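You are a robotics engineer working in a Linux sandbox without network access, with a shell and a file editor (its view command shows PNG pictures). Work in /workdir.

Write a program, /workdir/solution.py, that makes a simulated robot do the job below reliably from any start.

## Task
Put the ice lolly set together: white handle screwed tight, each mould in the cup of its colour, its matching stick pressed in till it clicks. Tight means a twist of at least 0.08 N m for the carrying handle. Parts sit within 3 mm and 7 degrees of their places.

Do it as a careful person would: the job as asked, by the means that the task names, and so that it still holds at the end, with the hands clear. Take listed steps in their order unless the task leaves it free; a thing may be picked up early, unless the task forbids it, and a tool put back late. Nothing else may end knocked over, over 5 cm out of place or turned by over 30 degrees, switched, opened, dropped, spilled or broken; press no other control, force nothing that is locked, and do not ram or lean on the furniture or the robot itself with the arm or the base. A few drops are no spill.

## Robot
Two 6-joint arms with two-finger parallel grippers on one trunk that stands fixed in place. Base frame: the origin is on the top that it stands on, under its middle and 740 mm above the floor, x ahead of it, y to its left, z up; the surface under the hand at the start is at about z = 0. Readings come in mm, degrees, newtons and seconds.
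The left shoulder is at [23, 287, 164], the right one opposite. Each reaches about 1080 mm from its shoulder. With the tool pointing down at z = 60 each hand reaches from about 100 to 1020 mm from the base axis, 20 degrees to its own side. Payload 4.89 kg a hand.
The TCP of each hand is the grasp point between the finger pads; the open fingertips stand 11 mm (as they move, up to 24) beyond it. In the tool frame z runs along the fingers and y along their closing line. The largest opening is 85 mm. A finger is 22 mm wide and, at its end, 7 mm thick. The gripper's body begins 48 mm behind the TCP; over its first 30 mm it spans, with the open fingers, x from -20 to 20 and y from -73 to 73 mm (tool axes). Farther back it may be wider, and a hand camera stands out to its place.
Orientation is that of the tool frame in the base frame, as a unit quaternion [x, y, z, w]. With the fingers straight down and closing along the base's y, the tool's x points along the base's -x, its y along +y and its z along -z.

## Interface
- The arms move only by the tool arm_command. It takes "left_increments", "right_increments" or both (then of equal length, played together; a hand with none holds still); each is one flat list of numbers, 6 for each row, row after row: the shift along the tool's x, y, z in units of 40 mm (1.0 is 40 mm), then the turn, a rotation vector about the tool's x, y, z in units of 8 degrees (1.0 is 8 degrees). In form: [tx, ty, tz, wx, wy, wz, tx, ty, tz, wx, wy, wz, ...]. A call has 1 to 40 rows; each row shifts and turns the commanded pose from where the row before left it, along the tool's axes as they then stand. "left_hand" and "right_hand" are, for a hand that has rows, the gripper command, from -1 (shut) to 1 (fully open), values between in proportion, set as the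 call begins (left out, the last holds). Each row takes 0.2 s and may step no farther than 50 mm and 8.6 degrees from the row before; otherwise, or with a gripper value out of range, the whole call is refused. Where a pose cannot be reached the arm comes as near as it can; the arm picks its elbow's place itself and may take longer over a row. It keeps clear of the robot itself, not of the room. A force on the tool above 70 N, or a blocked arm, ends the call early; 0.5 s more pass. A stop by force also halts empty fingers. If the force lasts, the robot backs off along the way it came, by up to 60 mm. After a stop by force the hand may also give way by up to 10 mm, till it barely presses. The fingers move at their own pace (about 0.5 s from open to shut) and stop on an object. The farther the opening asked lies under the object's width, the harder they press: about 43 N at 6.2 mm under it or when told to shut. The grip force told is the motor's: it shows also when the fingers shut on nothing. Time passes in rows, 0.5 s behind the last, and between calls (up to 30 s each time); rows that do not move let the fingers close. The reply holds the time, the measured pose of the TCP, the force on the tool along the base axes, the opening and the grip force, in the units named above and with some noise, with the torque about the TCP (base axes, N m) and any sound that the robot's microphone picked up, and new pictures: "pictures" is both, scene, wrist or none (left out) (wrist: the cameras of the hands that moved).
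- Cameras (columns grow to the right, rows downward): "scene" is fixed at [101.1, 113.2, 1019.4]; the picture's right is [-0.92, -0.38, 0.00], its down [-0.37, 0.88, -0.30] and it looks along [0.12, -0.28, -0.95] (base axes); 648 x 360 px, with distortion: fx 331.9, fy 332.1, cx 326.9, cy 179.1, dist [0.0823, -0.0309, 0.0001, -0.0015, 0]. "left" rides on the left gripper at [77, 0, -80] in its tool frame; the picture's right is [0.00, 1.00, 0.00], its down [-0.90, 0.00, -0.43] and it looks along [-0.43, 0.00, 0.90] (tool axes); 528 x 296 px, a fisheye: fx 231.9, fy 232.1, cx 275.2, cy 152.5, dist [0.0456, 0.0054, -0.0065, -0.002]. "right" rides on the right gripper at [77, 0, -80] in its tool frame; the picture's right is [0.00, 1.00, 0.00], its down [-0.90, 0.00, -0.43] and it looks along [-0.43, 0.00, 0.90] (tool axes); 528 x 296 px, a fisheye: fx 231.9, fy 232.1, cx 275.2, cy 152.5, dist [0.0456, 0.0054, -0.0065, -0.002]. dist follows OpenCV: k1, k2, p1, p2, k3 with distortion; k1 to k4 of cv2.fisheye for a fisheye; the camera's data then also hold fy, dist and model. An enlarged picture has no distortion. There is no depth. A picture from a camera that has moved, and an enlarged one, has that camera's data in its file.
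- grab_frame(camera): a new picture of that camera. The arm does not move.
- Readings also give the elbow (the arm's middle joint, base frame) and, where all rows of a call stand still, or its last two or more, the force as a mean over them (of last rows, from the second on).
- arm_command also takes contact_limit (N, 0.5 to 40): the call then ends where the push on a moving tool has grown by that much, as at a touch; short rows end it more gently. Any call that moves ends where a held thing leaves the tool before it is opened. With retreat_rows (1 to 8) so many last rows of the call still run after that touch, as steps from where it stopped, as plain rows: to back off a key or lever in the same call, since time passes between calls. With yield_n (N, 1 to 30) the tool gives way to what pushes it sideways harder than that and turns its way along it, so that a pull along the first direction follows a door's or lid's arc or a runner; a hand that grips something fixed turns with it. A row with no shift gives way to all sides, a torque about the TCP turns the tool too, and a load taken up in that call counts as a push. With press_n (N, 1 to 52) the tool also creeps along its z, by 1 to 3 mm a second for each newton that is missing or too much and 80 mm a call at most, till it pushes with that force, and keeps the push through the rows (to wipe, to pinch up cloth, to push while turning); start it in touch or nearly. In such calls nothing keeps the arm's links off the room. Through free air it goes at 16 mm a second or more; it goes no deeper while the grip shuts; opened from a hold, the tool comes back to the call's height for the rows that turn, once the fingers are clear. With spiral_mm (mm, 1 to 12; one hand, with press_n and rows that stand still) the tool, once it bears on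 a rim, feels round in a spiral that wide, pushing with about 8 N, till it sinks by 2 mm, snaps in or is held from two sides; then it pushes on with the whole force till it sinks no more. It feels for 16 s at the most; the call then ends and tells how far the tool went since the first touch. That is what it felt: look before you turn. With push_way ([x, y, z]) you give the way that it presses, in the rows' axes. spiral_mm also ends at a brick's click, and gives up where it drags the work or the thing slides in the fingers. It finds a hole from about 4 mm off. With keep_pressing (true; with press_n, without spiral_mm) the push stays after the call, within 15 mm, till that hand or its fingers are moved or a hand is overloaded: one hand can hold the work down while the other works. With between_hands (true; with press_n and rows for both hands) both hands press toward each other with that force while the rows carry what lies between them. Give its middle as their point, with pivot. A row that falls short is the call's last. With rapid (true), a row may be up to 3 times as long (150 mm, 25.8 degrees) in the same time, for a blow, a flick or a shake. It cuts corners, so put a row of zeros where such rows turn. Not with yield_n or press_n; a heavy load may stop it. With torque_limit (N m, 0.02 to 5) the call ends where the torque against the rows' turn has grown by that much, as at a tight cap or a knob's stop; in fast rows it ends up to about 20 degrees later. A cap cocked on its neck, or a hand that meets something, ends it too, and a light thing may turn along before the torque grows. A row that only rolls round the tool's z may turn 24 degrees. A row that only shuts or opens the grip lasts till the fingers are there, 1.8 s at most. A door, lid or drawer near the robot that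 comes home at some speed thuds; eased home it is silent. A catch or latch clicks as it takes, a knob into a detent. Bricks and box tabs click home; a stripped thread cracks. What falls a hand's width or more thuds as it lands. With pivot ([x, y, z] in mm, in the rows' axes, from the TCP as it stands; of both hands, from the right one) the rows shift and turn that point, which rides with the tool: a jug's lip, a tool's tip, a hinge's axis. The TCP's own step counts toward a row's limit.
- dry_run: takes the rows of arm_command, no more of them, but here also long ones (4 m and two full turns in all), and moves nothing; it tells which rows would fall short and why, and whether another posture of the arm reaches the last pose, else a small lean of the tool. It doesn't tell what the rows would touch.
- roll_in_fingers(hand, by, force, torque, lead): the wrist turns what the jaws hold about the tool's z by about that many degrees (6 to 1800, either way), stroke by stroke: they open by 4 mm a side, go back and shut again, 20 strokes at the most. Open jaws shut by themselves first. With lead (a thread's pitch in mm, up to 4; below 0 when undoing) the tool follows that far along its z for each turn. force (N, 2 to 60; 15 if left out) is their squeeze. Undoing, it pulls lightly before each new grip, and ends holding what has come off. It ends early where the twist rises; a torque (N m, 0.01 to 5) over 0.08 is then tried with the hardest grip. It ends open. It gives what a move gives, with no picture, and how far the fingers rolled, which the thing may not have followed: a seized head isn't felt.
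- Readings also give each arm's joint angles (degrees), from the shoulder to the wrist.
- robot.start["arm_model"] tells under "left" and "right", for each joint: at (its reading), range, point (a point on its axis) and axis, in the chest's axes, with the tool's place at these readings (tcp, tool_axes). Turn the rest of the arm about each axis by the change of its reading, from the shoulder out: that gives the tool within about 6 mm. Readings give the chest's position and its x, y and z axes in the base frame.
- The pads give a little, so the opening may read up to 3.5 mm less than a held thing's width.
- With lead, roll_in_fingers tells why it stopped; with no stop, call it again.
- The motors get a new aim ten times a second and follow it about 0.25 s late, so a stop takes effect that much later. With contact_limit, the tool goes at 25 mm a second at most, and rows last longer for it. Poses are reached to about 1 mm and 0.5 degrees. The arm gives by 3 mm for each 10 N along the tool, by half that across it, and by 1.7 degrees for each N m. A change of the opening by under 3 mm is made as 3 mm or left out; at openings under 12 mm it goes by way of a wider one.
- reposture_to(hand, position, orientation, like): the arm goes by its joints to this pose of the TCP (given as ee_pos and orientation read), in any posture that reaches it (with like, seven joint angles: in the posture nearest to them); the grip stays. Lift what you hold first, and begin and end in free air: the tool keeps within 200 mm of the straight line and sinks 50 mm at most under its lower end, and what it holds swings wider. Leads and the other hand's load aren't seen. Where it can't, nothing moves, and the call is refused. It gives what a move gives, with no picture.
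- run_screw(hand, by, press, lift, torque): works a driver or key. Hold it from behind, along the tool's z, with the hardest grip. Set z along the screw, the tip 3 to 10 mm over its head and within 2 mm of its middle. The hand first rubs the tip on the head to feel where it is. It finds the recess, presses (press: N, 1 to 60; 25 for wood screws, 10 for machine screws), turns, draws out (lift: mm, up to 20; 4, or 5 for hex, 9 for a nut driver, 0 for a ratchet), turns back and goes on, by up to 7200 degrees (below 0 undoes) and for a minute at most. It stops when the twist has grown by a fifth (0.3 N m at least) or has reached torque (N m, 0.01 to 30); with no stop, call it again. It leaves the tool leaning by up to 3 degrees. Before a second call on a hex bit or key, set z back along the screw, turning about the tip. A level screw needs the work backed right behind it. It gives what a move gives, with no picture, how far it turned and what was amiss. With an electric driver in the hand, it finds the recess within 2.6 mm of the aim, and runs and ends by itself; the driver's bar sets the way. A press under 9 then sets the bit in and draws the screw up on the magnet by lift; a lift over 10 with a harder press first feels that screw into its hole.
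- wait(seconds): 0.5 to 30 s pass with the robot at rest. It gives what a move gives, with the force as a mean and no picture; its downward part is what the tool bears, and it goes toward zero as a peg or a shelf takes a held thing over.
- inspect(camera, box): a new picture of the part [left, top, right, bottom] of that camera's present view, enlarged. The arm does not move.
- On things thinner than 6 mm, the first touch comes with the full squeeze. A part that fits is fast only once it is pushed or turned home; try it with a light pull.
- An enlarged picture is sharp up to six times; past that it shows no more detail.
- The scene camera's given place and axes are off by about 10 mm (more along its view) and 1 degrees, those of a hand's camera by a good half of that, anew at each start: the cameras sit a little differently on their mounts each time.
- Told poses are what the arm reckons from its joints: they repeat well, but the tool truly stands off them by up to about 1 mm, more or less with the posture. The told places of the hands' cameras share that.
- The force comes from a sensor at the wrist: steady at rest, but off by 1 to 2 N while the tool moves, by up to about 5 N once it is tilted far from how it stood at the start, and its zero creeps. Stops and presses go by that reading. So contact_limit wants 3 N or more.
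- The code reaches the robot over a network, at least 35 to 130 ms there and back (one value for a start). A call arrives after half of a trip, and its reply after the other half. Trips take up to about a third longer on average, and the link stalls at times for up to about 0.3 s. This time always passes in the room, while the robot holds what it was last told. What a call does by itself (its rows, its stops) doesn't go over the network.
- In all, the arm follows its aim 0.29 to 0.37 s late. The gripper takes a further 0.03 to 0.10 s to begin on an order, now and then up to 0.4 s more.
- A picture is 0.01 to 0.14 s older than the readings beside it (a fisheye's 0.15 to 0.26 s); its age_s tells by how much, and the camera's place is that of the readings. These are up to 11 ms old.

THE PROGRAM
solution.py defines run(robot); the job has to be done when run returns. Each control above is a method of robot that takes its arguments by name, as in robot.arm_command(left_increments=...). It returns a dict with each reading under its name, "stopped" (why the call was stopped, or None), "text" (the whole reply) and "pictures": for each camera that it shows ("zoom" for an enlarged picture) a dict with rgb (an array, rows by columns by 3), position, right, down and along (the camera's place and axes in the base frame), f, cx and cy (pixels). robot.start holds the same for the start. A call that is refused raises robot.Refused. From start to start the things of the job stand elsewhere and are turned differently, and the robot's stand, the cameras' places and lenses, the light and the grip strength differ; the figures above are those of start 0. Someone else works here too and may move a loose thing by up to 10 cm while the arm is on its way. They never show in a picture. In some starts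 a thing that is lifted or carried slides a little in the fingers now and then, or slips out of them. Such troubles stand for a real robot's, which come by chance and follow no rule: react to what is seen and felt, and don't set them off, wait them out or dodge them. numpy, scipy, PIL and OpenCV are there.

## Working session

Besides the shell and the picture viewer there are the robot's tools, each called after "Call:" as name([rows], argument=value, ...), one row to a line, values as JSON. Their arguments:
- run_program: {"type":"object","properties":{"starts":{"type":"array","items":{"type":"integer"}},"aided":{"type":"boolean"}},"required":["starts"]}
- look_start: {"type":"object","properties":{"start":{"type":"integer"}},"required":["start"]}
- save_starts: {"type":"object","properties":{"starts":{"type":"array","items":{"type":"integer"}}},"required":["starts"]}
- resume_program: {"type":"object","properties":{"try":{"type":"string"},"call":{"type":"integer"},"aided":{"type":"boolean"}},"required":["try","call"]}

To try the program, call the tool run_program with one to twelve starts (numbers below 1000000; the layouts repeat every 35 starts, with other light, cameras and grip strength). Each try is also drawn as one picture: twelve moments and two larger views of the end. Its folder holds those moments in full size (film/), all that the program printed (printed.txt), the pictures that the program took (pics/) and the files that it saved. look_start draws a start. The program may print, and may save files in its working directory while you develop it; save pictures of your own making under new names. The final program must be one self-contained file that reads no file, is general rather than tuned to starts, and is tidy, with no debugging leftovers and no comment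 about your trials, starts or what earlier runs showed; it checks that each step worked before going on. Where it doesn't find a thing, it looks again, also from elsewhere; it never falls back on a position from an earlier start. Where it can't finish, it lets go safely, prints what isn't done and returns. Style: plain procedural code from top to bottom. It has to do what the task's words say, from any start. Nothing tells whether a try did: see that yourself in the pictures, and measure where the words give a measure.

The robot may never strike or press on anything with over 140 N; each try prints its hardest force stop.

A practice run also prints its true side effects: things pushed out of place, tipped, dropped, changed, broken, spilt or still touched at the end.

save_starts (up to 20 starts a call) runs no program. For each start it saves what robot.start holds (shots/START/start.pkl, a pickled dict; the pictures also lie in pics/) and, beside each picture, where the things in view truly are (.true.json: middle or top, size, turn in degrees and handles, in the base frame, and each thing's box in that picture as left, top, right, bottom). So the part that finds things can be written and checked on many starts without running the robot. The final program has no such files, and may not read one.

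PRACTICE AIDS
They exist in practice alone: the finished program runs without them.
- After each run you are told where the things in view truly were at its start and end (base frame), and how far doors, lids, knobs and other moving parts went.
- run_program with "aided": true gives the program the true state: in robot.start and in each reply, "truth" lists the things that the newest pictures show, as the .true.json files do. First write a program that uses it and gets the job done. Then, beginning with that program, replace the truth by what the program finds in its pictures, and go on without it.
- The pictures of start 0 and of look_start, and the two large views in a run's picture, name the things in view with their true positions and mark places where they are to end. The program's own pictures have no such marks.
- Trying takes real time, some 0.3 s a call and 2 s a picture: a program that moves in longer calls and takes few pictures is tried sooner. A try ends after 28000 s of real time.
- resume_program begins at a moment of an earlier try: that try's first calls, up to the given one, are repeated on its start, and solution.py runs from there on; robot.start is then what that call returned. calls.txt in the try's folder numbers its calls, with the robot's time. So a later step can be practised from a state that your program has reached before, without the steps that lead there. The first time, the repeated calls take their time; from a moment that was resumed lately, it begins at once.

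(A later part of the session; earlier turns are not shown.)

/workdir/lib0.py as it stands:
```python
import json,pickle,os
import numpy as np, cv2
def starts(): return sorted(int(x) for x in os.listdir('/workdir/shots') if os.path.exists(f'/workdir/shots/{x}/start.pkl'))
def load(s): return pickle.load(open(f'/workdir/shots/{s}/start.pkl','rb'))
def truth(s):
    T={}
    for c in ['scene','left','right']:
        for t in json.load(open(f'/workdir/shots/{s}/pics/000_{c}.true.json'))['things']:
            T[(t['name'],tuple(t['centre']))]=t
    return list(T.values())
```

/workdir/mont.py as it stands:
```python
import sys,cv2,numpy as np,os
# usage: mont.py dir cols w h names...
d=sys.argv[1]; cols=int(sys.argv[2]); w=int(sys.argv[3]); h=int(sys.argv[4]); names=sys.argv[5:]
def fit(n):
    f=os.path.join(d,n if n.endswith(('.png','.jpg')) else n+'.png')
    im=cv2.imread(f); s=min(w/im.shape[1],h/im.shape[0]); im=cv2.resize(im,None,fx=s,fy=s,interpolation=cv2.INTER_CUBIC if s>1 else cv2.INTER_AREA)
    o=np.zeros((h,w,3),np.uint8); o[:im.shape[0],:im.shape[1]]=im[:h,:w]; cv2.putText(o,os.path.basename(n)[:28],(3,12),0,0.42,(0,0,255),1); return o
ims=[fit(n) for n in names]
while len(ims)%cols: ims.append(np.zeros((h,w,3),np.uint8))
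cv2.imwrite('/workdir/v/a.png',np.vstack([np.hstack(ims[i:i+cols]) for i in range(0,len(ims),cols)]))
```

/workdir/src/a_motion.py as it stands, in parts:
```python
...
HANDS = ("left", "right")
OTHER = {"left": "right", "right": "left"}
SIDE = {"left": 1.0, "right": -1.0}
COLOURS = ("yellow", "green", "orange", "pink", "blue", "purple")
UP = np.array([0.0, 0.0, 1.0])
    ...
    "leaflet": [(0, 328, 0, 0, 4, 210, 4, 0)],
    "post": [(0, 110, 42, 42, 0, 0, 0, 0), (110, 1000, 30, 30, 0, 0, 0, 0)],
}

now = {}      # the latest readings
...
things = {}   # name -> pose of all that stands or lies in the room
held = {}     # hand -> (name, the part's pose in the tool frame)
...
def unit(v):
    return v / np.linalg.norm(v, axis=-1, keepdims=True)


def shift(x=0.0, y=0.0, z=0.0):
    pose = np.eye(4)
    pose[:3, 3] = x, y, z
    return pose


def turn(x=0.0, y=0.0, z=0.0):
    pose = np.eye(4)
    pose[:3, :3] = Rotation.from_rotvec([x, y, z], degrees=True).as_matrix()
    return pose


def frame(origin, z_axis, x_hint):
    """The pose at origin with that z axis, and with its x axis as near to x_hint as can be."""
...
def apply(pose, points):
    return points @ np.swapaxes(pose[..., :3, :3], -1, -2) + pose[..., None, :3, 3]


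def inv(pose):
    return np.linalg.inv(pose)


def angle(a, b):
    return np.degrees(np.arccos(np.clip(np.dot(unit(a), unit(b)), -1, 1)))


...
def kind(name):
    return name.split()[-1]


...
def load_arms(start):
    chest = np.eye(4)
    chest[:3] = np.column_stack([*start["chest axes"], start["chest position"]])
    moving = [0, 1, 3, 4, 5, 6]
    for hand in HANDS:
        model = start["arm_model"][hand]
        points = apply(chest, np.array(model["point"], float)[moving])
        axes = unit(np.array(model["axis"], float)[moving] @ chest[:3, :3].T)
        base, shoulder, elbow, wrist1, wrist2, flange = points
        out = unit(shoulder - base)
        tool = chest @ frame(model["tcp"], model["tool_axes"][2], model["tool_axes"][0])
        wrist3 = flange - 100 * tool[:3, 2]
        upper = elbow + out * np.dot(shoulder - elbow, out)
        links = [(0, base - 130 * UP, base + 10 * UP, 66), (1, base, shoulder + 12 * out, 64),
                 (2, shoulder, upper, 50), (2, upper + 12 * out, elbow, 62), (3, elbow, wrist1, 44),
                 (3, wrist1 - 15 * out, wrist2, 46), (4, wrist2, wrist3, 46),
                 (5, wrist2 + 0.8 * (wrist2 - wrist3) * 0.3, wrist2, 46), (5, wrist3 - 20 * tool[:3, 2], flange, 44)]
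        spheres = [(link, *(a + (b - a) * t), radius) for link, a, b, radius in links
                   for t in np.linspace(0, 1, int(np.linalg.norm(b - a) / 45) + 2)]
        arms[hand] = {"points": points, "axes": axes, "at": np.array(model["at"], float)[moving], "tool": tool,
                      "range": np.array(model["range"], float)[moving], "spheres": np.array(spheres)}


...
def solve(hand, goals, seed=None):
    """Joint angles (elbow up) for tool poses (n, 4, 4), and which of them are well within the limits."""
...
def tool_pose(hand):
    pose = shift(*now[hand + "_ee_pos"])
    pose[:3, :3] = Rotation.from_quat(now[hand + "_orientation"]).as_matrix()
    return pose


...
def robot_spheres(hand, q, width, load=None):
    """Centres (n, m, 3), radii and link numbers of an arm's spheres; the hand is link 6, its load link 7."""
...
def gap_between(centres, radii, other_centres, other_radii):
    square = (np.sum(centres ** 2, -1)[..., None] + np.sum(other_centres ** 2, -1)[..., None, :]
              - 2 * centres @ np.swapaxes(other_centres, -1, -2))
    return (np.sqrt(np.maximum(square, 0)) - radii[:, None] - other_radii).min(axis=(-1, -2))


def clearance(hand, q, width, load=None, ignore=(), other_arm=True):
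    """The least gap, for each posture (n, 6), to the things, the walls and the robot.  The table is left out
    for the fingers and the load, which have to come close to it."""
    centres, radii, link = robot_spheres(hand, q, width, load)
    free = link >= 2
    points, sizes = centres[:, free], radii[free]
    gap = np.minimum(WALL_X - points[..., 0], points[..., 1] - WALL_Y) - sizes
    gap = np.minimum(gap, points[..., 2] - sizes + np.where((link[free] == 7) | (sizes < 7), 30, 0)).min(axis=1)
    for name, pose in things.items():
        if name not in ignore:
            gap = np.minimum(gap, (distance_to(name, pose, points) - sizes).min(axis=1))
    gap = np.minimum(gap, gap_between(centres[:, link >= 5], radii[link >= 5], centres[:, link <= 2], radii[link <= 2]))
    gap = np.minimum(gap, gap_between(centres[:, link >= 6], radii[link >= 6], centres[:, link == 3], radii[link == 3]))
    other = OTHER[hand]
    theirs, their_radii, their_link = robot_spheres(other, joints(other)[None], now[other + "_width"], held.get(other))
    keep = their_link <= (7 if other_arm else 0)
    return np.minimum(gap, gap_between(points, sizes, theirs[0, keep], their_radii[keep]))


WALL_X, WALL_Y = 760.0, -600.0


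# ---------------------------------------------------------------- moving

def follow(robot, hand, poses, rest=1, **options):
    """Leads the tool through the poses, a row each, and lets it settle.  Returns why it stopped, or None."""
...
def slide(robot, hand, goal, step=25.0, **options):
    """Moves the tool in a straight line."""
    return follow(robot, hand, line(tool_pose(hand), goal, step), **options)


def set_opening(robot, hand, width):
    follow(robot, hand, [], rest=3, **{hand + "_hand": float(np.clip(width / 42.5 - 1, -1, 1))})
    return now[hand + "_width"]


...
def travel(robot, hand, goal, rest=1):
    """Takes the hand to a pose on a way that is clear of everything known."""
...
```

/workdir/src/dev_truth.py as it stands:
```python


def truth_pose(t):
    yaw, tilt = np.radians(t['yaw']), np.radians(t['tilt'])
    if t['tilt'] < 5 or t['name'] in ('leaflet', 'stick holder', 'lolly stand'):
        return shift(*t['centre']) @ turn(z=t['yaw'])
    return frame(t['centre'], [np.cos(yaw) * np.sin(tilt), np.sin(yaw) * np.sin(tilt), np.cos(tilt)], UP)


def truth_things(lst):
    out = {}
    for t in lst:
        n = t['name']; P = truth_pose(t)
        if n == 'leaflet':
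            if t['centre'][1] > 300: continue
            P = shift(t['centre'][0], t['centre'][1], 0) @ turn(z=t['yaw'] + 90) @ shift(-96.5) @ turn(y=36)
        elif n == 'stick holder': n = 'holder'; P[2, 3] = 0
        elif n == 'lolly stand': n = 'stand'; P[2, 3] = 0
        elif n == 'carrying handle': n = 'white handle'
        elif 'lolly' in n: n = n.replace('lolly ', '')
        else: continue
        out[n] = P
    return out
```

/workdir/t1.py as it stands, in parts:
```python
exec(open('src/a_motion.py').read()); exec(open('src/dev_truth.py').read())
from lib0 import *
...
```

View /workdir/v/a.png

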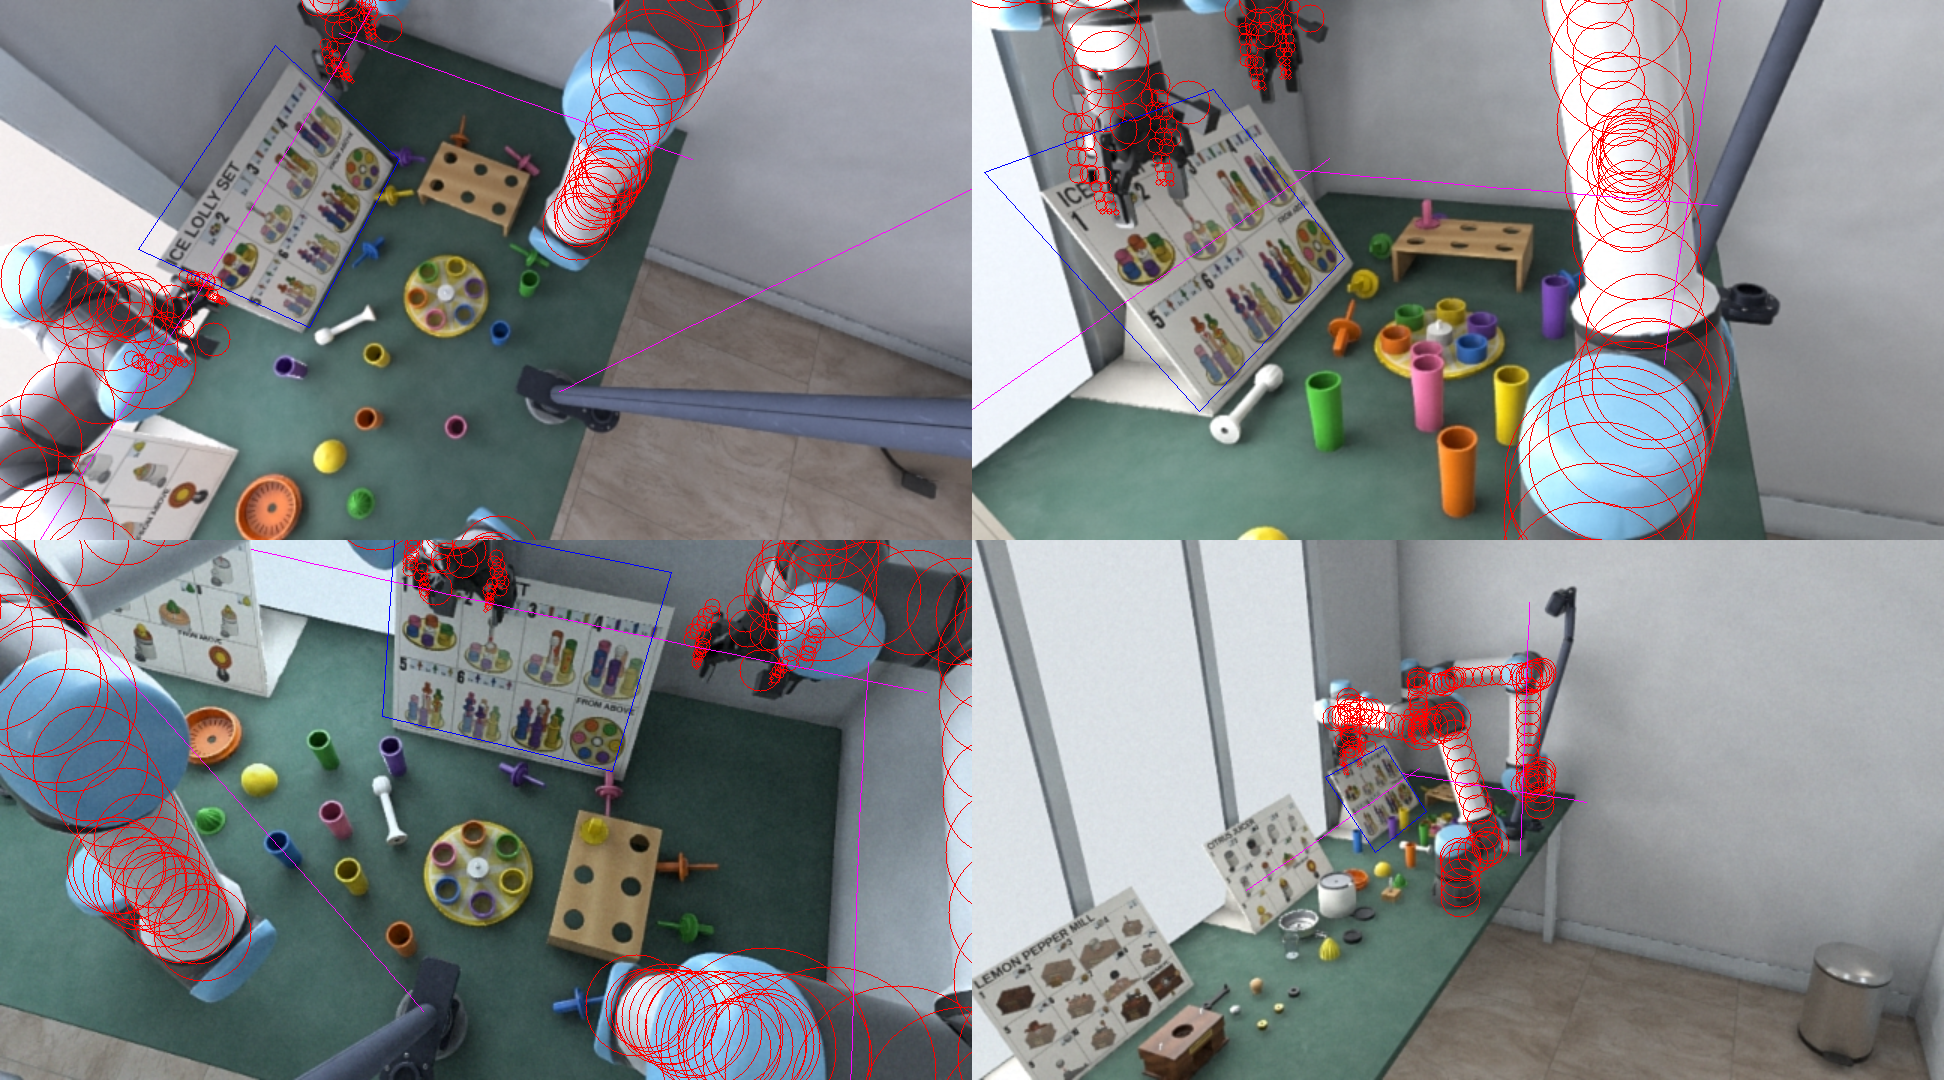

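```bash
cd /workdir; python3 - <<'E'
s=open('src/a_motion.py').read()
s=s.replace('''    "post": [(0, 110, 42, 42, 0, 0, 0, 0), (110, 1000, 30, 30, 0, 0, 0, 0)],
}
''','''    "room": [(0, 100, 48, 48, 0, 0, 0, 0), (100, 1000, 32, 32, 0, 0, -15, 0),       # the robot's camera post
             (0, 1500, 0, 0, 100, 1500, 880, 0), (0, 1500, 0, 0, 1500, 100, 0, -730),  # the walls
             (0, 270, 0, 0, 150, 300, 650, 710), (0, 150, 0, 0, 250, 300, 450, 780)],  # the next work place
}
''')
s=s.replace('''    gap = np.minimum(WALL_X - points[..., 0], points[..., 1] - WALL_Y) - sizes
    gap = np.minimum(gap, points[..., 2] - sizes + np.where((link[free] == 7) | (sizes < 7), 30, 0)).min(axis=1)
''','''    gap = (points[..., 2] - sizes + np.where((link[free] == 7) | (sizes < 7), 30, 0)).min(axis=1)
''')
s=s.replace('''WALL_X, WALL_Y = 760.0, -600.0


''','')
s=s.replace('''(1, base, shoulder + 12 * out, 64)''','''(1, base, shoulder + 20 * out, 64)''')
open('src/a_motion.py','w').write(s)
E
cat > src/c_grasp.py <<'E'


# ---------------------------------------------------------------- choosing grasps

# Taken by its top end: where the fingertips come on the part's axis, the opening before, the width held.
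TOP_GRASP = {"mould": (19, 54), "stick": (13, 36), "handle": (31, 48)}
# Taken from the side: places on the axis, with the opening before.
SIDE_GRASPS = {"mould": [(-14, 52), (-24, 50)], "stick": [(-28, 26), (-20, 26), (-36, 26)], "handle": [(-5, 32), (-20, 32), (5, 32)]}


def top_grasp(name, roll=0.0):
    """The tool's pose in the part's frame when it holds the part by the top end."""
    tips, _ = TOP_GRASP[kind(name)]
    return shift(z=tips + 23.5) @ turn(z=roll) @ turn(y=180)


def rate(hand, goals, width, load=None, ignore=(), other_arm=False):
    """The clearance of each tool pose; very low where it is out of reach."""
    q, good = solve(hand, goals)
    return np.where(good, clearance(hand, q, width, load, ignore, other_arm), -1000.0)


def side_grasps(name):
    """Ways to pick up a lying part, the best first: (score, hand, tool pose in the part's frame, opening)."""
    pose = things[name]
    level = inv(pose) @ frame(pose[:3, 3], pose[:3, 2], UP)
    slope = angle(pose[:3, 2], UP) - 90
    options = []
    for hand in HANDS:
        for rank, (place, opening) in enumerate(SIDE_GRASPS[kind(name)]):
            ways = [(roll, pitch, flip) for roll in (0, -12, 12, -24, 24) for pitch in (0, -15, 15, -30, 30) for flip in (0, 180)]
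            grasps = np.array([level @ shift(z=place) @ turn(z=roll) @ turn(y=-90 + pitch - slope / 2) @ turn(z=flip) @ shift(z=-15)
                               for roll, pitch, flip in ways])
            gaps = np.min([rate(hand, pose @ grasps @ shift(z=-back), opening, ignore=[name]) for back in (0, 25, 60, 110)], axis=0)
            for (roll, pitch, _), grasp, gap in zip(ways, grasps, gaps):
                cost = rank + abs(roll) / 6 + abs(pitch) / 10 + 2 * (SIDE[hand] * (pose[1, 3] - 100) < 0)
                if gap > 1:
                    options.append((min(gap, 14) - cost, hand, grasp, opening, gap, roll, pitch))
    return sorted(options, key=lambda option: -option[0])


def meeting_places(giver, name, in_hand):
    """Ways to pass a part on, the best first: (score, the part's pose, the taker's tool pose in the part's frame)."""
    taker, stand = OTHER[giver], things["stand"][:3, 3]
    tool = inv(in_hand)
    square = frame([0, 0, 0], UP, -tool[:3, 2])
    slant = angle(tool[:3, 2], -UP) / 2
    ways = [(x, y, z, heading, lean) for x in (260, 340, 420) for y in (-200, -100, 0, 100, 200) for z in (130, 190, 260)
            for heading in (-25, 0, 25) for lean in (-10, 5)]
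    poses = np.array([shift(x, y, z) @ turn(z=90 * SIDE[taker] + heading) @ turn(y=slant + lean) @ turn(z=180) @ inv(square)
                      for x, y, z, heading, lean in ways])
    q, good = solve(giver, poses @ tool)
    width = now[giver + "_width"]
    gaps = np.where(good, clearance(giver, q, width, (name, in_hand), other_arm=False), -1000)
    mine, radii, link = robot_spheres(giver, q, 30)
    options = []
    for roll in (90, -90):
        grasp = square @ top_grasp(name, roll)
        opening = TOP_GRASP[kind(name)][1]
        gap = gaps
        for back in (0, 100):
            taker_q, good = solve(taker, poses @ grasp @ shift(z=-back))
            theirs, their_radii, _ = robot_spheres(taker, taker_q, opening)
            gap = np.minimum(gap, np.where(good, clearance(taker, taker_q, opening, other_arm=False), -1000))
            gap = np.minimum(gap, 20 + gap_between(mine, radii, theirs, their_radii))
        for (x, y, z, heading, lean), pose, g in zip(ways, poses, gap):
            over = [np.hypot(x - p[0, 3], y - p[1, 3]) - (130 if n in ("stand", "holder") else 40) for n, p in things.items() if n != "room"]
            if g > 20:
                options.append((min(g, 35) + min(min(over), 60) / 3 - z / 10 - abs(heading) / 25, pose, grasp, g, (x, y, z, heading, lean)))
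    return sorted(options, key=lambda option: -option[0])
E
cat > t2.py <<'E'
exec(open('src/a_motion.py').read()); exec(open('src/dev_truth.py').read()); exec(open('src/c_grasp.py').read())
from lib0 import *
import time
for s in starts():
    st=load(s); now.update(st); load_arms(st); things.clear(); things.update(truth_things(truth(s))); things['room']=np.eye(4)
    out=[]
    for n in ['white handle']+[c+' stick' for c in COLOURS]:
        if n not in things or things[n][2,2]>0.9: continue
        if n!='white handle':
            for c in COLOURS: things.pop(c+' mould',None)
            things.pop('white handle',None)
        o=side_grasps(n)
        if not o: out.append(f'{n[:2]} NONE{things[n][:2,3]}'); continue
        sc,h,g,op,gap,roll,pitch=o[0]
        out.append(f'{n[:2]} {h[0]} g{gap:.0f} r{roll} p{pitch}')
        if s<3:
            t=time.time(); P=things.pop(n); m=meeting_places(h,n,inv(g)); things[n]=P
            print('   meet',n,h,len(m),[(round(x[3]),x[4]) for x in m[:2]],round(time.time()-t,2))
    print(s,' | '.join(out))
E
python3 t2.py
```

```text
   meet white handle right 378 [(43, (420, 0, 130, 0, -10)), (43, (420, 0, 130, 0, 5))] 0.59
   meet yellow stick right 410 [(43, (260, 100, 130, 0, -10)), (43, (260, 100, 130, 0, 5))] 0.49
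   meet green stick left 390 [(38, (260, 100, 130, 0, 5)), (38, (340, 100, 130, 0, -10))] 0.51
   meet orange stick right 410 [(43, (260, 100, 130, 0, -10)), (43, (260, 100, 130, 0, 5))] 0.49
   meet pink stick right 336 [(37, (260, 100, 130, 0, -10)), (43, (340, 100, 130, 0, -10))] 0.49
   meet blue stick right 398 [(38, (260, 100, 130, 0, -10)), (38, (260, 100, 130, 0, 5))] 0.48
   meet purple stick right 410 [(43, (260, 100, 130, 0, -10)), (43, (260, 100, 130, 0, 5))] 0.51
0 wh r g22 r0 p0 | ye r g18 r0 p0 | gr l g26 r0 p0 | or r g27 r0 p0 | pi r g19 r-12 p30 | bl r g34 r0 p0 | pu r g17 r0 p0
   meet white handle left 341 [(43, (340, -200, 130, 0, -10)), (43, (340, -200, 130, 0, -10))] 0.49
   meet yellow stick right 391 [(38, (340, -200, 130, 0, -10)), (38, (340, -200, 130, 0, 5))] 0.41
   meet green stick right 0 [] 0.36
   meet orange stick right 391 [(40, (340, -200, 130, 0, -10)), (40, (340, -200, 130, 0, 5))] 0.44
   meet pink stick right 391 [(38, (340, -200, 130, 0, -10)), (38, (340, -200, 130, 0, 5))] 0.44
   meet blue stick right 391 [(40, (340, -200, 130, 0, -10)), (40, (340, -200, 130, 0, 5))] 0.42
1 wh l g30 r0 p0 | ye r g35 r0 p0 | gr r g17 r0 p-15 | or r g39 r0 p0 | pi r g17 r12 p0 | bl r g24 r0 p0
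   meet white handle left 350 [(43, (420, 100, 130, -25, -10)), (40, (420, 100, 130, -25, 5))] 0.56
   meet green stick right 386 [(38, (340, 200, 130, 0, -10)), (38, (340, 200, 130, 0, 5))] 0.5
   meet orange stick right 393 [(43, (340, 200, 130, 0, -10)), (43, (340, 200, 130, 0, 5))] 0.51
   meet pink stick right 369 [(36, (340, 200, 130, 0, -10)), (43, (340, 200, 130, 0, 5))] 0.48
   meet blue stick right 384 [(40, (340, 200, 130, 0, -10)), (40, (340, 200, 130, 0, 5))] 0.49
   meet purple stick right 384 [(40, (340, 200, 130, 0, -10)), (40, (340, 200, 130, 0, 5))] 0.52
2 wh l g20 r12 p0 | gr r g17 r-12 p0 | or r g27 r0 p0 | pi r g15 r0 p0 | bl r g22 r0 p0 | pu r g28 r0 p0
3 wh l g15 r0 p-15 | ye r g13 r-24 p0 | gr r g31 r0 p15 | or r g26 r0 p0 | pi r g24 r0 p0 | bl r g14 r-12 p0 | pu r g19 r0 p30
5 wh l g32 r0 p0 | ye r g18 r-12 p30 | gr r g12 r24 p0 | or r g15 r0 p0 | pi r g17 r0 p15 | bl r g14 r0 p15 | pu l g29 r0 p15
6 wh l g19 r0 p0 | gr r g27 r0 p15 | or r g41 r0 p0 | bl r g20 r0 p0 | pu l g27 r0 p0
7 wh r g29 r0 p0 | ye r g24 r-12 p30 | or r g18 r0 p15 | pi r g26 r0 p0 | bl r g30 r0 p0 | pu l g13 r0 p0
8 wh l g34 r0 p0 | ye r g22 r0 p15 | gr r g35 r0 p0 | or l g43 r0 p0 | pi l g16 r0 p0 | bl r g13 r0 p0
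9 wh r g15 r0 p0 | ye r g15 r0 p0 | gr r g38 r0 p0 | or r g35 r0 p0 | pi r g22 r-12 p0 | bl r g36 r0 p15 | pu r g22 r0 p15
10 wh l g37 r0 p0 | ye l g13 r0 p15 | gr r g19 r0 p15 | or r g13 r-24 p30 | pi r g37 r0 p0 | bl r g43 r0 p0 | pu r g15 r-12 p0
11 wh l g37 r0 p0 | ye r g14 r12 p15 | or r g19 r0 p0 | pi r g15 r0 p-15 | bl r g24 r0 p15 | pu r g27 r0 p0
12 wh r g35 r0 p0 | ye l g15 r0 p0 | gr r g25 r0 p0 | or r g19 r12 p0 | pi r g16 r0 p0 | bl l g16 r0 p30
13 wh r g15 r0 p0 | ye l g32 r0 p0 | gr r g15 r0 p0 | or r g23 r0 p0 | pi r g19 r0 p0 | bl r g24 r0 p0 | pu r g15 r-12 p0
14 wh r g21 r0 p0 | ye r g40 r0 p15 | gr r g3 r12 p30 | or r g14 r0 p0 | pi r g21 r0 p15 | bl r g29 r0 p0 | pu r g21 r0 p15
15 wh r g37 r0 p0 | ye r g16 r0 p0 | gr r g23 r0 p-15 | pi r g29 r0 p0 | bl r g25 r0 p15 | pu r g28 r-24 p0
16 wh l g14 r-12 p0 | or l g16 r0 p30 | pi r g18 r0 p0 | bl r g35 r0 p0 | pu r g19 r-12 p30
17 wh l g37 r0 p0 | ye r g20 r0 p0 | gr l g35 r0 p0 | pi l g19 r0 p0 | bl r g30 r0 p0 | pu r g39 r0 p0
18 wh l g22 r0 p0 | ye r g18 r0 p0 | gr r g26 r0 p0 | or r g37 r12 p0 | pi r g13 r12 p15 | bl l g12 r24 p15
19 wh l g21 r0 p0 | gr r g20 r0 p0 | or r g14 r-12 p0 | bl r g23 r0 p30 | pu r g30 r0 p0
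20 wh r g31 r0 p0 | ye r g43 r0 p30 | gr l g43 r0 p15 | or r g38 r0 p0 | pi r g14 r0 p0 | bl l g18 r0 p0 | pu r g21 r0 p0
21 wh r g32 r0 p0 | ye r g40 r0 p0 | gr r g18 r12 p15 | or r g33 r-12 p0 | pi r g38 r0 p0 | bl r g31 r0 p0 | pu l g41 r0 p15
22 wh r g9 r12 p0 | ye r g25 r0 p0 | or r g24 r0 p0 | pi r g16 r0 p30 | bl r g18 r-12 p0 | pu r g29 r0 p0
23 wh r g23 r0 p0 | gr r g16 r0 p0 | or r g14 r0 p0 | pi r g29 r0 p0 | bl r g17 r-24 p30 | pu r g25 r0 p0
24 wh r g19 r0 p0 | ye l g27 r0 p0 | gr l g15 r0 p30 | or r g23 r0 p30 | pi r g21 r0 p0 | bl r g31 r0 p30 | pu r g32 r0 p0
25 wh r g20 r0 p0 | ye l g18 r0 p15 | gr r g14 r0 p15 | or l g25 r0 p0 | pi r g19 r0 p0 | pu r g19 r0 p15
26 wh l g14 r-24 p-30 | ye r g18 r0 p0 | gr r g21 r0 p-15 | pi r g17 r12 p30 | bl r g22 r0 p0
27 wh l g15 r0 p0 | ye r g14 r0 p0 | gr r g13 r-12 p0 | or r g22 r0 p0 | bl r g36 r0 p0 | pu r g19 r0 p0
28 wh l g23 r0 p0 | ye r g13 r0 p0 | gr r g29 r0 p0 | or r g38 r0 p0 | pi r g15 r0 p0 | bl r g20 r-12 p30 | pu r g17 r0 p0
29 wh r g15 r0 p0 | ye r g17 r0 p15 | or r g13 r0 p0 | pi r g39 r0 p0 | bl l g19 r0 p0 | pu r g20 r0 p0
30 wh l g37 r0 p0 | ye r g32 r0 p0 | gr r g15 r0 p0 | or r g21 r0 p0 | pi r g31 r0 p0 | bl r g13 r12 p0 | pu r g43 r0 p0
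31 ye r g13 r0 p30 | gr r g17 r0 p0 | or r g16 r0 p30 | pu r g15 r0 p30
32 wh r g27 r0 p0 | gr r g43 r0 p15 | or r g17 r0 p0 | pi r g43 r0 p0 | bl r g42 r0 p0 | pu r g35 r0 p0
33 wh r g22 r0 p0 | ye r g19 r0 p30 | gr r g22 r0 p-15 | or r g10 r12 p15 | pi r g17 r12 p0 | pu r g41 r0 p0
34 wh l g37 r0 p0 | ye r g43 r0 p15 | or r g21 r0 p0 | pi r g32 r0 p0 | bl r g13 r-12 p0
39 wh l g17 r12 p0 | gr r g26 r0 p0 | or r g39 r0 p0 | pi r g27 r0 p0 | bl r g27 r0 p0 | pu r g17 r0 p15
```

```bash
cd /workdir; python3 - <<'E'
s=open('src/c_grasp.py').read()
s=s.replace("for pitch in (0, -15, 15, -30, 30) for flip in (0, 180)]","for pitch in (0, -15, 15, -30, 30) for flip in (0, 180) if pitch + slope > -16]")
s=s.replace("pitch - slope / 2","pitch + slope")
open('src/c_grasp.py','w').write(s)
E
cat > src/dev_log.py <<'E'


import pickle as _pk, time as _time
class Log:
    def __init__(s, robot):
        s.r = robot; s.start = robot.start; s.Refused = robot.Refused; s.n = 0; s.f = open('log.txt', 'w'); s.t0 = _time.time()
    def __getattr__(s, name):
        def call(**kw):
            out = getattr(s.r, name)(**kw); s.n += 1
            args = {k: (len(v) // 6 if k.endswith('increments') else v) for k, v in kw.items()}
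            hands = [h for h in HANDS if h + '_increments' in kw or kw.get('hand') == h] or (HANDS if name == 'wait' else [])
            txt = ' '.join(f"{h[0]}:{out[h+'_ee_pos']} F{out[h+'_wrist_force']} T{out[h+'_ft_torque']} w{out[h+'_width']} g{out[h+'_grip_force']}" for h in hands if h + '_ee_pos' in out)
            known = ('t', 'chest', 'left_', 'right_', 'left joints', 'right joints', 'pictures', 'truth')
            extra = [l for l in out['text'].split('\n') if not l.startswith(known) or l.startswith(('the', 'tu', 'to'))]
            print(s.n, round(_time.time() - s.t0), out.get('t', ''), name, args, txt, 'STOP ' + str(out['stopped']) if out['stopped'] else '', extra if name != 'inspect' else '', file=s.f, flush=True)
            return out
        return call
def savepic(name, p):
    _pk.dump(p, open(name + '.pkl', 'wb')); cv2.imwrite(name + '.png', p['rgb'][:, :, ::-1])
E
cat > src/exp1.py <<'E'

CAMP=np.array([77.,0,-80]); CAMR=np.array([[0,-0.9021,-0.4316],[1,0,0],[0,-0.4316,0.9021]])
def shot(robot,h,name,X,rad):
    T=tool_pose(h); c=(apply(inv(T),np.array([X]))[0]-CAMP)@CAMR
    th=np.arctan2(np.hypot(c[0],c[1]),c[2]); u=np.array([275,152])+232*th*unit(c[:2]); r=232*rad/np.linalg.norm(c)
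    box=[int(max(0,u[0]-r)),int(max(0,u[1]-r)),int(min(528,u[0]+r)),int(min(296,u[1]+r))]
    p=robot.inspect(camera=h,box=box)['pictures']['zoom']; p['tools']={k:tool_pose(k) for k in HANDS}; p['widths']={k:now[k+'_width'] for k in HANDS}; savepic(name,p)
PARK={h:shift(400,400*SIDE[h],340)@turn(y=180) for h in HANDS}
def cup(c):
    return things['stand']@turn(z=60*COLOURS.index(c))@shift(58)
def pick_and_pass(robot,n):
    sc,h,g,op,gap,roll,pitch=side_grasps(n)[0]; o=OTHER[h]
    print(n,h,gap,roll,pitch)
    G=things[n]@g
    set_opening(robot,h,op)
    travel(robot,h,G@shift(z=-110)); shot(robot,h,n[:3]+'_0hover',things[n][:3,3],65)
    slide(robot,h,G); shot(robot,h,n[:3]+'_1at',things[n][:3,3],65)
    set_opening(robot,h,0); things.pop(n); held[h]=(n,inv(g))
    slide(robot,h,G@shift(z=-70)); shot(robot,h,n[:3]+'_2lift',(tool_pose(h)@held[h][1])[:3,3],65)
    sc,P,tg,gap,info=meeting_places(h,n,held[h][1])[0]; print(info,gap)
    travel(robot,h,P@inv(held[h][1])); set_opening(robot,o,TOP_GRASP[kind(n)][1])
    travel(robot,o,P@tg@shift(z=-80))
    shot(robot,h,n[:3]+'_3giver',P[:3,3],65); shot(robot,o,n[:3]+'_4taker',P[:3,3],65)
    savepic(n[:3]+'_5scene',robot.grab_frame(camera='scene')['pictures']['scene'])
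    slide(robot,o,P@tg,step=20); set_opening(robot,o,0); robot.wait(seconds=0.5)
    set_opening(robot,h,op+6); held.pop(h); held[o]=(n,inv(tg))
    slide(robot,h,tool_pose(h)@shift(z=-90))
    shot(robot,h,n[:3]+'_6giver',P[:3,3],65); shot(robot,o,n[:3]+'_7taker',P[:3,3],55)
    travel(robot,h,PARK[h])
    return o
def run(robot):
    robot=Log(robot)
    now.update(robot.start); load_arms(robot.start); things.update(truth_things(robot.start['truth'])); things['room']=np.eye(4)
    for h in HANDS: travel(robot,h,PARK[h])
    n='blue mould'; h='left'
    P=things[n]; G=shift(*P[:3,3])@top_grasp(n,0)
    set_opening(robot,h,54); travel(robot,h,G@shift(z=-90)); shot(robot,h,'m0',P[:3,3],60)
    slide(robot,h,G); set_opening(robot,h,0); things.pop(n); held[h]=(n,inv(top_grasp(n)))
    slide(robot,h,G@shift(z=-70)); shot(robot,h,'m1',(tool_pose(h)@held[h][1])[:3,3],60)
    C=cup('blue')@shift(z=8+41); G=C@top_grasp(n,180)
    travel(robot,h,G@shift(z=-45)); shot(robot,h,'m2',C[:3,3],70)
    slide(robot,h,G@shift(z=6),step=4,contact_limit=6)
    now.update(robot.wait(seconds=0.5))
    set_opening(robot,h,54); held.pop(h); things[n]=C; slide(robot,h,G@shift(z=-100)); shot(robot,h,'m3',C[:3,3],70)
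    travel(robot,h,PARK[h])
    n='blue stick'
    h=pick_and_pass(robot,n)
    S=cup('blue')@shift(z=90-5); G=S@top_grasp(n,180)
    travel(robot,h,G@shift(z=-70)); shot(robot,h,'s0',S[:3,3]+[0,0,50],70)
    slide(robot,h,G@shift(z=-18)); slide(robot,h,G@shift(z=8),step=3,contact_limit=5)
    for f in (10,20,30):
        follow(robot,h,[],rest=8,press_n=f)
    set_opening(robot,h,36); held.pop(h); things[n]=S; slide(robot,h,G@shift(z=-100)); shot(robot,h,'s1',S[:3,3],70)
    travel(robot,h,PARK[h])
    n='white handle'
    h=pick_and_pass(robot,n)
    S=things['stand']@shift(z=24+60); G=S@top_grasp(n,90)
    travel(robot,h,G@shift(z=-80)); slide(robot,h,G@shift(z=-25)); shot(robot,h,'h0',things['stand'][:3,3]+[0,0,40],45)
    slide(robot,h,G,step=2,contact_limit=4)
    shot(robot,h,'h1',things['stand'][:3,3]+[0,0,40],45)
    now.update(robot.wait(seconds=0.5))
E
cat src/a_motion.py src/c_grasp.py src/dev_truth.py src/dev_log.py src/exp1.py > solution.py
```

```text
(no output)
```

Call:
run_program(starts=[0], aided=true)

```text
start 0: the program crashed; ended at 16 s after 10 calls; force stops 0; side effects: none; picture: runs/007_start0/film.png
truly, at the start (base frame, mm): lolly stand middle [277.0, -111.0, 19.0], turned -87.0 degrees; yellow lolly mould middle [343.0, 61.0, 41.0], turned -66.0 degrees; green lolly mould middle [125.0, -188.0, 41.0], turned -98.0 degrees; orange lolly mould middle [303.0, 170.0, 41.0], turned 74.0 degrees; pink lolly mould middle [148.0, 122.0, 41.0], turned 82.0 degrees; blue lolly mould middle [140.0, -70.0, 41.0], turned -138.0 degrees; purple lolly mould middle [484.0, 144.0, 41.0], turned -77.0 degrees; carrying handle middle [440.0, 30.0, 16.0], turned 50.0 degrees; yellow lolly stick middle [474.0, -272.0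, 24.0], turned 23.0 degrees; green lolly stick middle [147.0, -256.0, 24.0], turned 178.0 degrees; orange lolly stick middle [399.0, -465.0, 24.0], turned 100.0 degrees; pink lolly stick middle [246.0, -461.0, 24.0], turned 168.0 degrees; blue lolly stick middle [466.0, -128.0, 24.0], turned -102.0 degrees; purple lolly stick middle [486.0, -368.0, 24.0], turned 2.0 degrees; leaflet middle [613.0, -135.0, 133.0], turned -90.0 degrees; stick holder middle [314.0, -350.0, 31.0], turned -90.0 degrees
truly, at the end (base frame, mm): lolly stand middle [277.0, -111.0, 19.0], turned -87.0 degrees; yellow lolly mould middle [343.0, 61.0, 41.0], turned -66.0 degrees; green lolly mould middle [125.0, -188.0, 41.0], turned -98.0 degrees; orange lolly mould middle [303.0, 170.0, 41.0], turned 74.0 degrees; pink lolly mould middle [148.0, 122.0, 41.0], turned 82.0 degrees; blue lolly mould middle [256.0, -78.0, 46.0], turned -87.0 degrees; purple lolly mould middle [484.0, 144.0, 41.0], turned -77.0 degrees; carrying handle middle [440.0, 30.0, 16.0], turned 50.0 degrees; yellow lolly stick middle [474.0, -272.0, 24.0], turned 23.0 degrees; green lolly stick middle [147.0, -256.0, 24.0], turned 178.0 degrees; orange lolly stick middle [399.0, -465.0, 24.0], turned 100.0 degrees; pink lolly stick middle [246.0, -461.0, 24.0], turned 168.0 degrees; blue lolly stick middle [466.0, -128.0, 24.0], turned -102.0 degrees; purple lolly stick middle [486.0, -368.0, 24.0], turned 2.0 degrees; stick holder middle [314.0, -350.0, 31.0], turned -90.0 degrees; small lemon half middle [350.0, 260.0, 18.0], turned -90.0 degrees
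Traceback (most recent call last):
  File "solution.py", line 509, in run
    travel(robot,h,G@shift(z=-45)); shot(robot,h,'m2',C[:3,3],70)
    ~~~~~~^^^^^^^^^^^^^^^^^^^^^^^^
  File "solution.py", line 356, in travel
    raise Failed(f"the {hand} hand did not arrive ({stopped})")
<run_path>.Failed: the left hand did not arrive (stopped in row 5 (left hand): the held thing left the tool; the commanded pose is now the measured one)
```

```bash
cd /workdir; cat runs/007_start0/log.txt; python3 mont.py runs/007_start0 2 528 528 m0 m1; python3 -c "
import cv2; print(cv2.imread('runs/007_start0/film.png').shape)"
```

```text
1 3 2.4 arm_command {'left_increments': 8} l:[400.6, 399.4, 339.7] F[0.6, 0.2, -0.6] T[-0.01, 0.08, 0.0] w85.1 g0.0  []
2 4 4.3 arm_command {'right_increments': 5} r:[400.0, -400.0, 340.4] F[0.6, -0.1, 0.2] T[0.03, 0.07, -0.01] w85.1 g0.2  []
3 6 5.8 arm_command {'left_increments': 3, 'left_hand': 0.2705882352941176} l:[400.7, 399.3, 339.7] F[0.3, 0.1, -0.2] T[-0.01, 0.03, 0.0] w54.5 g0.1  []
4 10 9.7 arm_command {'left_increments': 15} l:[140.2, -70.7, 175.3] F[0.2, -0.2, -0.2] T[0.03, 0.03, 0.0] w54.5 g0.0  []
5 12  inspect {'camera': 'left', 'box': [215, 67, 337, 189]}   
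6 13 11.5 arm_command {'left_increments': 5} l:[140.2, -69.2, 84.1] F[-0.9, 0.0, 0.2] T[0.0, -0.14, 0.01] w54.5 g0.2  []
7 16 13.0 arm_command {'left_increments': 3, 'left_hand': -1.0} l:[140.3, -69.3, 84.4] F[-0.4, -0.4, 0.6] T[0.08, -0.07, 0.0] w36.1 g42.7  []
8 18 14.5 arm_command {'left_increments': 4} l:[140.6, -70.3, 152.8] F[-0.1, 0.2, -0.5] T[-0.02, -0.01, -0.01] w36.1 g42.9  []
9 20  inspect {'camera': 'left', 'box': [178, 82, 371, 274]}   
10 23 16.4 arm_command {'left_increments': 5} l:[225.4, -83.7, 136.4] F[-1.5, -0.3, 0.1] T[0.02, -0.22, 0.0] w0.0 g32.3 STOP stopped in row 5 (left hand): the held thing left the tool; the commanded pose is now the measured one ['stopped in row 5 (left hand): the held thing left the tool; the commanded pose is now the measured one']
(1000, 1280, 3)
```

View /workdir/runs/007_start0/film.png

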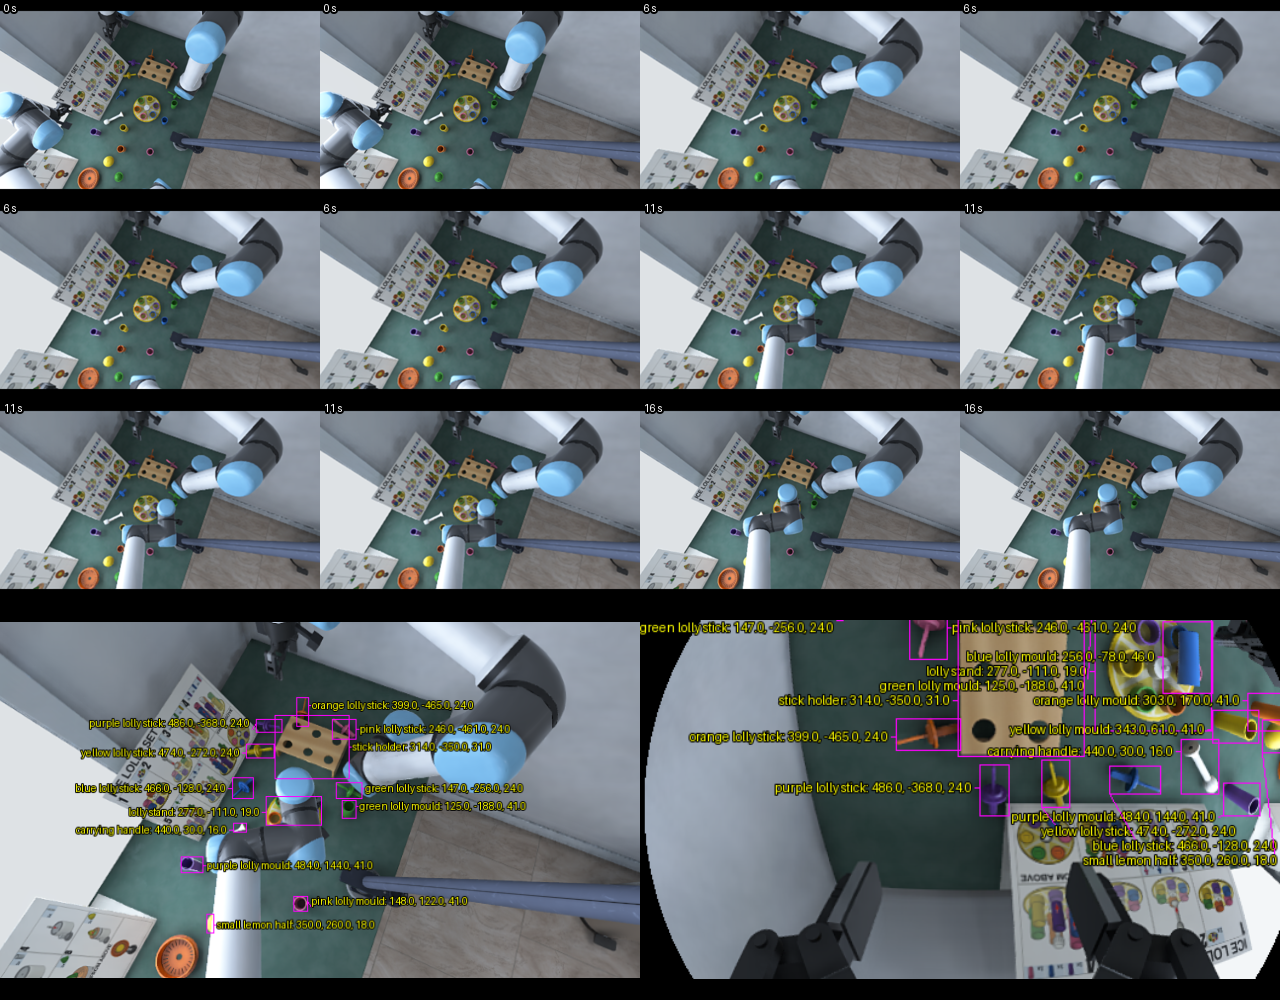

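View /workdir/v/a.png

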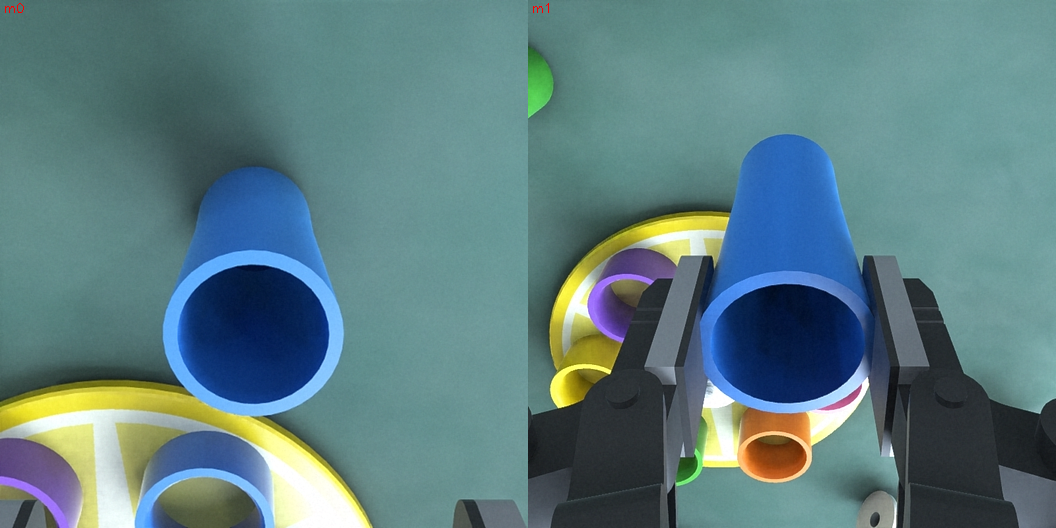

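Call:
run_program(starts=[35,70], aided=true)

```text
start 35: the program ran to its end; ended at 130 s after 78 calls; force stops 0; side effects: il handle is still touched; picture: runs/008_start35/film.png
truly, at the start (base frame, mm): lolly stand middle [277.0, -111.0, 19.0], turned -87.0 degrees; yellow lolly mould middle [343.0, 61.0, 41.0], turned -66.0 degrees; green lolly mould middle [125.0, -188.0, 41.0], turned -98.0 degrees; orange lolly mould middle [303.0, 170.0, 41.0], turned 74.0 degrees; pink lolly mould middle [148.0, 122.0, 41.0], turned 82.0 degrees; blue lolly mould middle [140.0, -70.0, 41.0], turned -138.0 degrees; purple lolly mould middle [484.0, 143.0, 41.0], turned -77.0 degrees; carrying handle middle [440.0, 30.0, 16.0], turned 50.0 degrees; yellow lolly stick middle [474.0, -272.0, 24.0], turned 23.0 degrees; green lolly stick middle [147.0, -256.0, 24.0], turned 178.0 degrees; orange lolly stick middle [399.0, -465.0, 24.0], turned 100.0 degrees; pink lolly stick middle [246.0, -461.0, 24.0], turned 168.0 degrees; blue lolly stick middle [466.0, -128.0, 24.0], turned -102.0 degrees; purple lolly stick middle [486.0, -369.0, 24.0], turned 2.0 degrees; leaflet middle [613.0, -135.0, 133.0], turned -90.0 degrees; small lemon half middle [350.0, 260.0, 18.0], turned -90.0 degrees
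truly, at the end (base frame, mm): lolly stand middle [277.0, -110.0, 19.0], turned -87.0 degrees; yellow lolly mould middle [343.0, 61.0, 41.0], turned -66.0 degrees; green lolly mould middle [125.0, -188.0, 41.0], turned -98.0 degrees; orange lolly mould middle [303.0, 170.0, 41.0], turned 74.0 degrees; pink lolly mould middle [148.0, 122.0, 41.0], turned 82.0 degrees; blue lolly mould middle [224.0, -84.0, 49.0], turned -165.0 degrees; purple lolly mould middle [484.0, 143.0, 41.0], turned -77.0 degrees; carrying handle middle [278.0, -110.0, 92.0], turned -88.0 degrees; yellow lolly stick middle [474.0, -272.0, 24.0], turned 23.0 degrees; green lolly stick middle [147.0, -256.0, 24.0], turned 178.0 degrees; orange lolly stick middle [399.0, -465.0, 24.0], turned 100.0 degrees; pink lolly stick middle [246.0, -461.0, 24.0], turned 168.0 degrees; blue lolly stick middle [224.0, -84.0, 85.0], turned -117.0 degrees; purple lolly stick middle [486.0, -369.0, 24.0], turned 2.0 degrees; stick holder middle [314.0, -350.0, 31.0], turned -90.0 degrees; leaflet middle [613.0, -135.0, 133.0], turned -90.0 degrees
blue stick right 34.115883328653766 0 0
(420, 200, 130, 0, -10) 34.8013327020023
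white handle right 21.261927529576308 0 0
(420, 0, 130, 0, -10) 43.35723416155446

start 70: the program ran to its end; ended at 123 s after 78 calls; force stops 0; side effects: none; picture: runs/008_start70/film.png
truly, at the start (base frame, mm): lolly stand middle [277.0, -111.0, 19.0], turned -87.0 degrees; yellow lolly mould middle [343.0, 61.0, 41.0], turned -66.0 degrees; green lolly mould middle [125.0, -188.0, 41.0], turned -98.0 degrees; orange lolly mould middle [303.0, 170.0, 41.0], turned 74.0 degrees; pink lolly mould middle [148.0, 122.0, 41.0], turned 82.0 degrees; blue lolly mould middle [140.0, -70.0, 41.0], turned -138.0 degrees; purple lolly mould middle [484.0, 143.0, 41.0], turned -77.0 degrees; carrying handle middle [440.0, 30.0, 16.0], turned 50.0 degrees; yellow lolly stick middle [474.0, -272.0, 24.0], turned 23.0 degrees; green lolly stick middle [147.0, -256.0, 24.0], turned 178.0 degrees; orange lolly stick middle [399.0, -465.0, 24.0], turned 100.0 degrees; pink lolly stick middle [246.0, -461.0, 24.0], turned 168.0 degrees; blue lolly stick middle [466.0, -128.0, 24.0], turned -102.0 degrees; purple lolly stick middle [486.0, -369.0, 24.0], turned 2.0 degrees; leaflet middle [613.0, -135.0, 133.0], turned -90.0 degrees; stick holder middle [314.0, -350.0, 31.0], turned -90.0 degrees
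truly, at the end (base frame, mm): lolly stand middle [278.0, -111.0, 19.0], turned -87.0 degrees; yellow lolly mould middle [343.0, 61.0, 41.0], turned -66.0 degrees; green lolly mould middle [125.0, -188.0, 41.0], turned -98.0 degrees; orange lolly mould middle [303.0, 170.0, 41.0], turned 74.0 degrees; pink lolly mould middle [148.0, 122.0, 41.0], turned 82.0 degrees; blue lolly mould middle [225.0, -84.0, 49.0], turned -165.0 degrees; purple lolly mould middle [484.0, 143.0, 41.0], turned -77.0 degrees; carrying handle middle [425.0, -48.0, 15.0], turned 111.0 degrees; yellow lolly stick middle [474.0, -272.0, 24.0], turned 23.0 degrees; green lolly stick middle [147.0, -256.0, 24.0], turned 178.0 degrees; orange lolly stick middle [399.0, -465.0, 24.0], turned 100.0 degrees; pink lolly stick middle [246.0, -461.0, 24.0], turned 168.0 degrees; blue lolly stick middle [225.0, -84.0, 85.0], turned -117.0 degrees; purple lolly stick middle [486.0, -369.0, 24.0], turned 2.0 degrees; stick holder middle [314.0, -350.0, 31.0], turned -90.0 degrees; leaflet middle [613.0, -135.0, 133.0], turned -90.0 degrees
blue stick right 34.11588332865382 0 0
(420, 200, 130, 0, -10) 34.80133270200225
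white handle right 21.261927529575935 0 0
(420, 0, 130, 0, -10) 43.314062649997425
```

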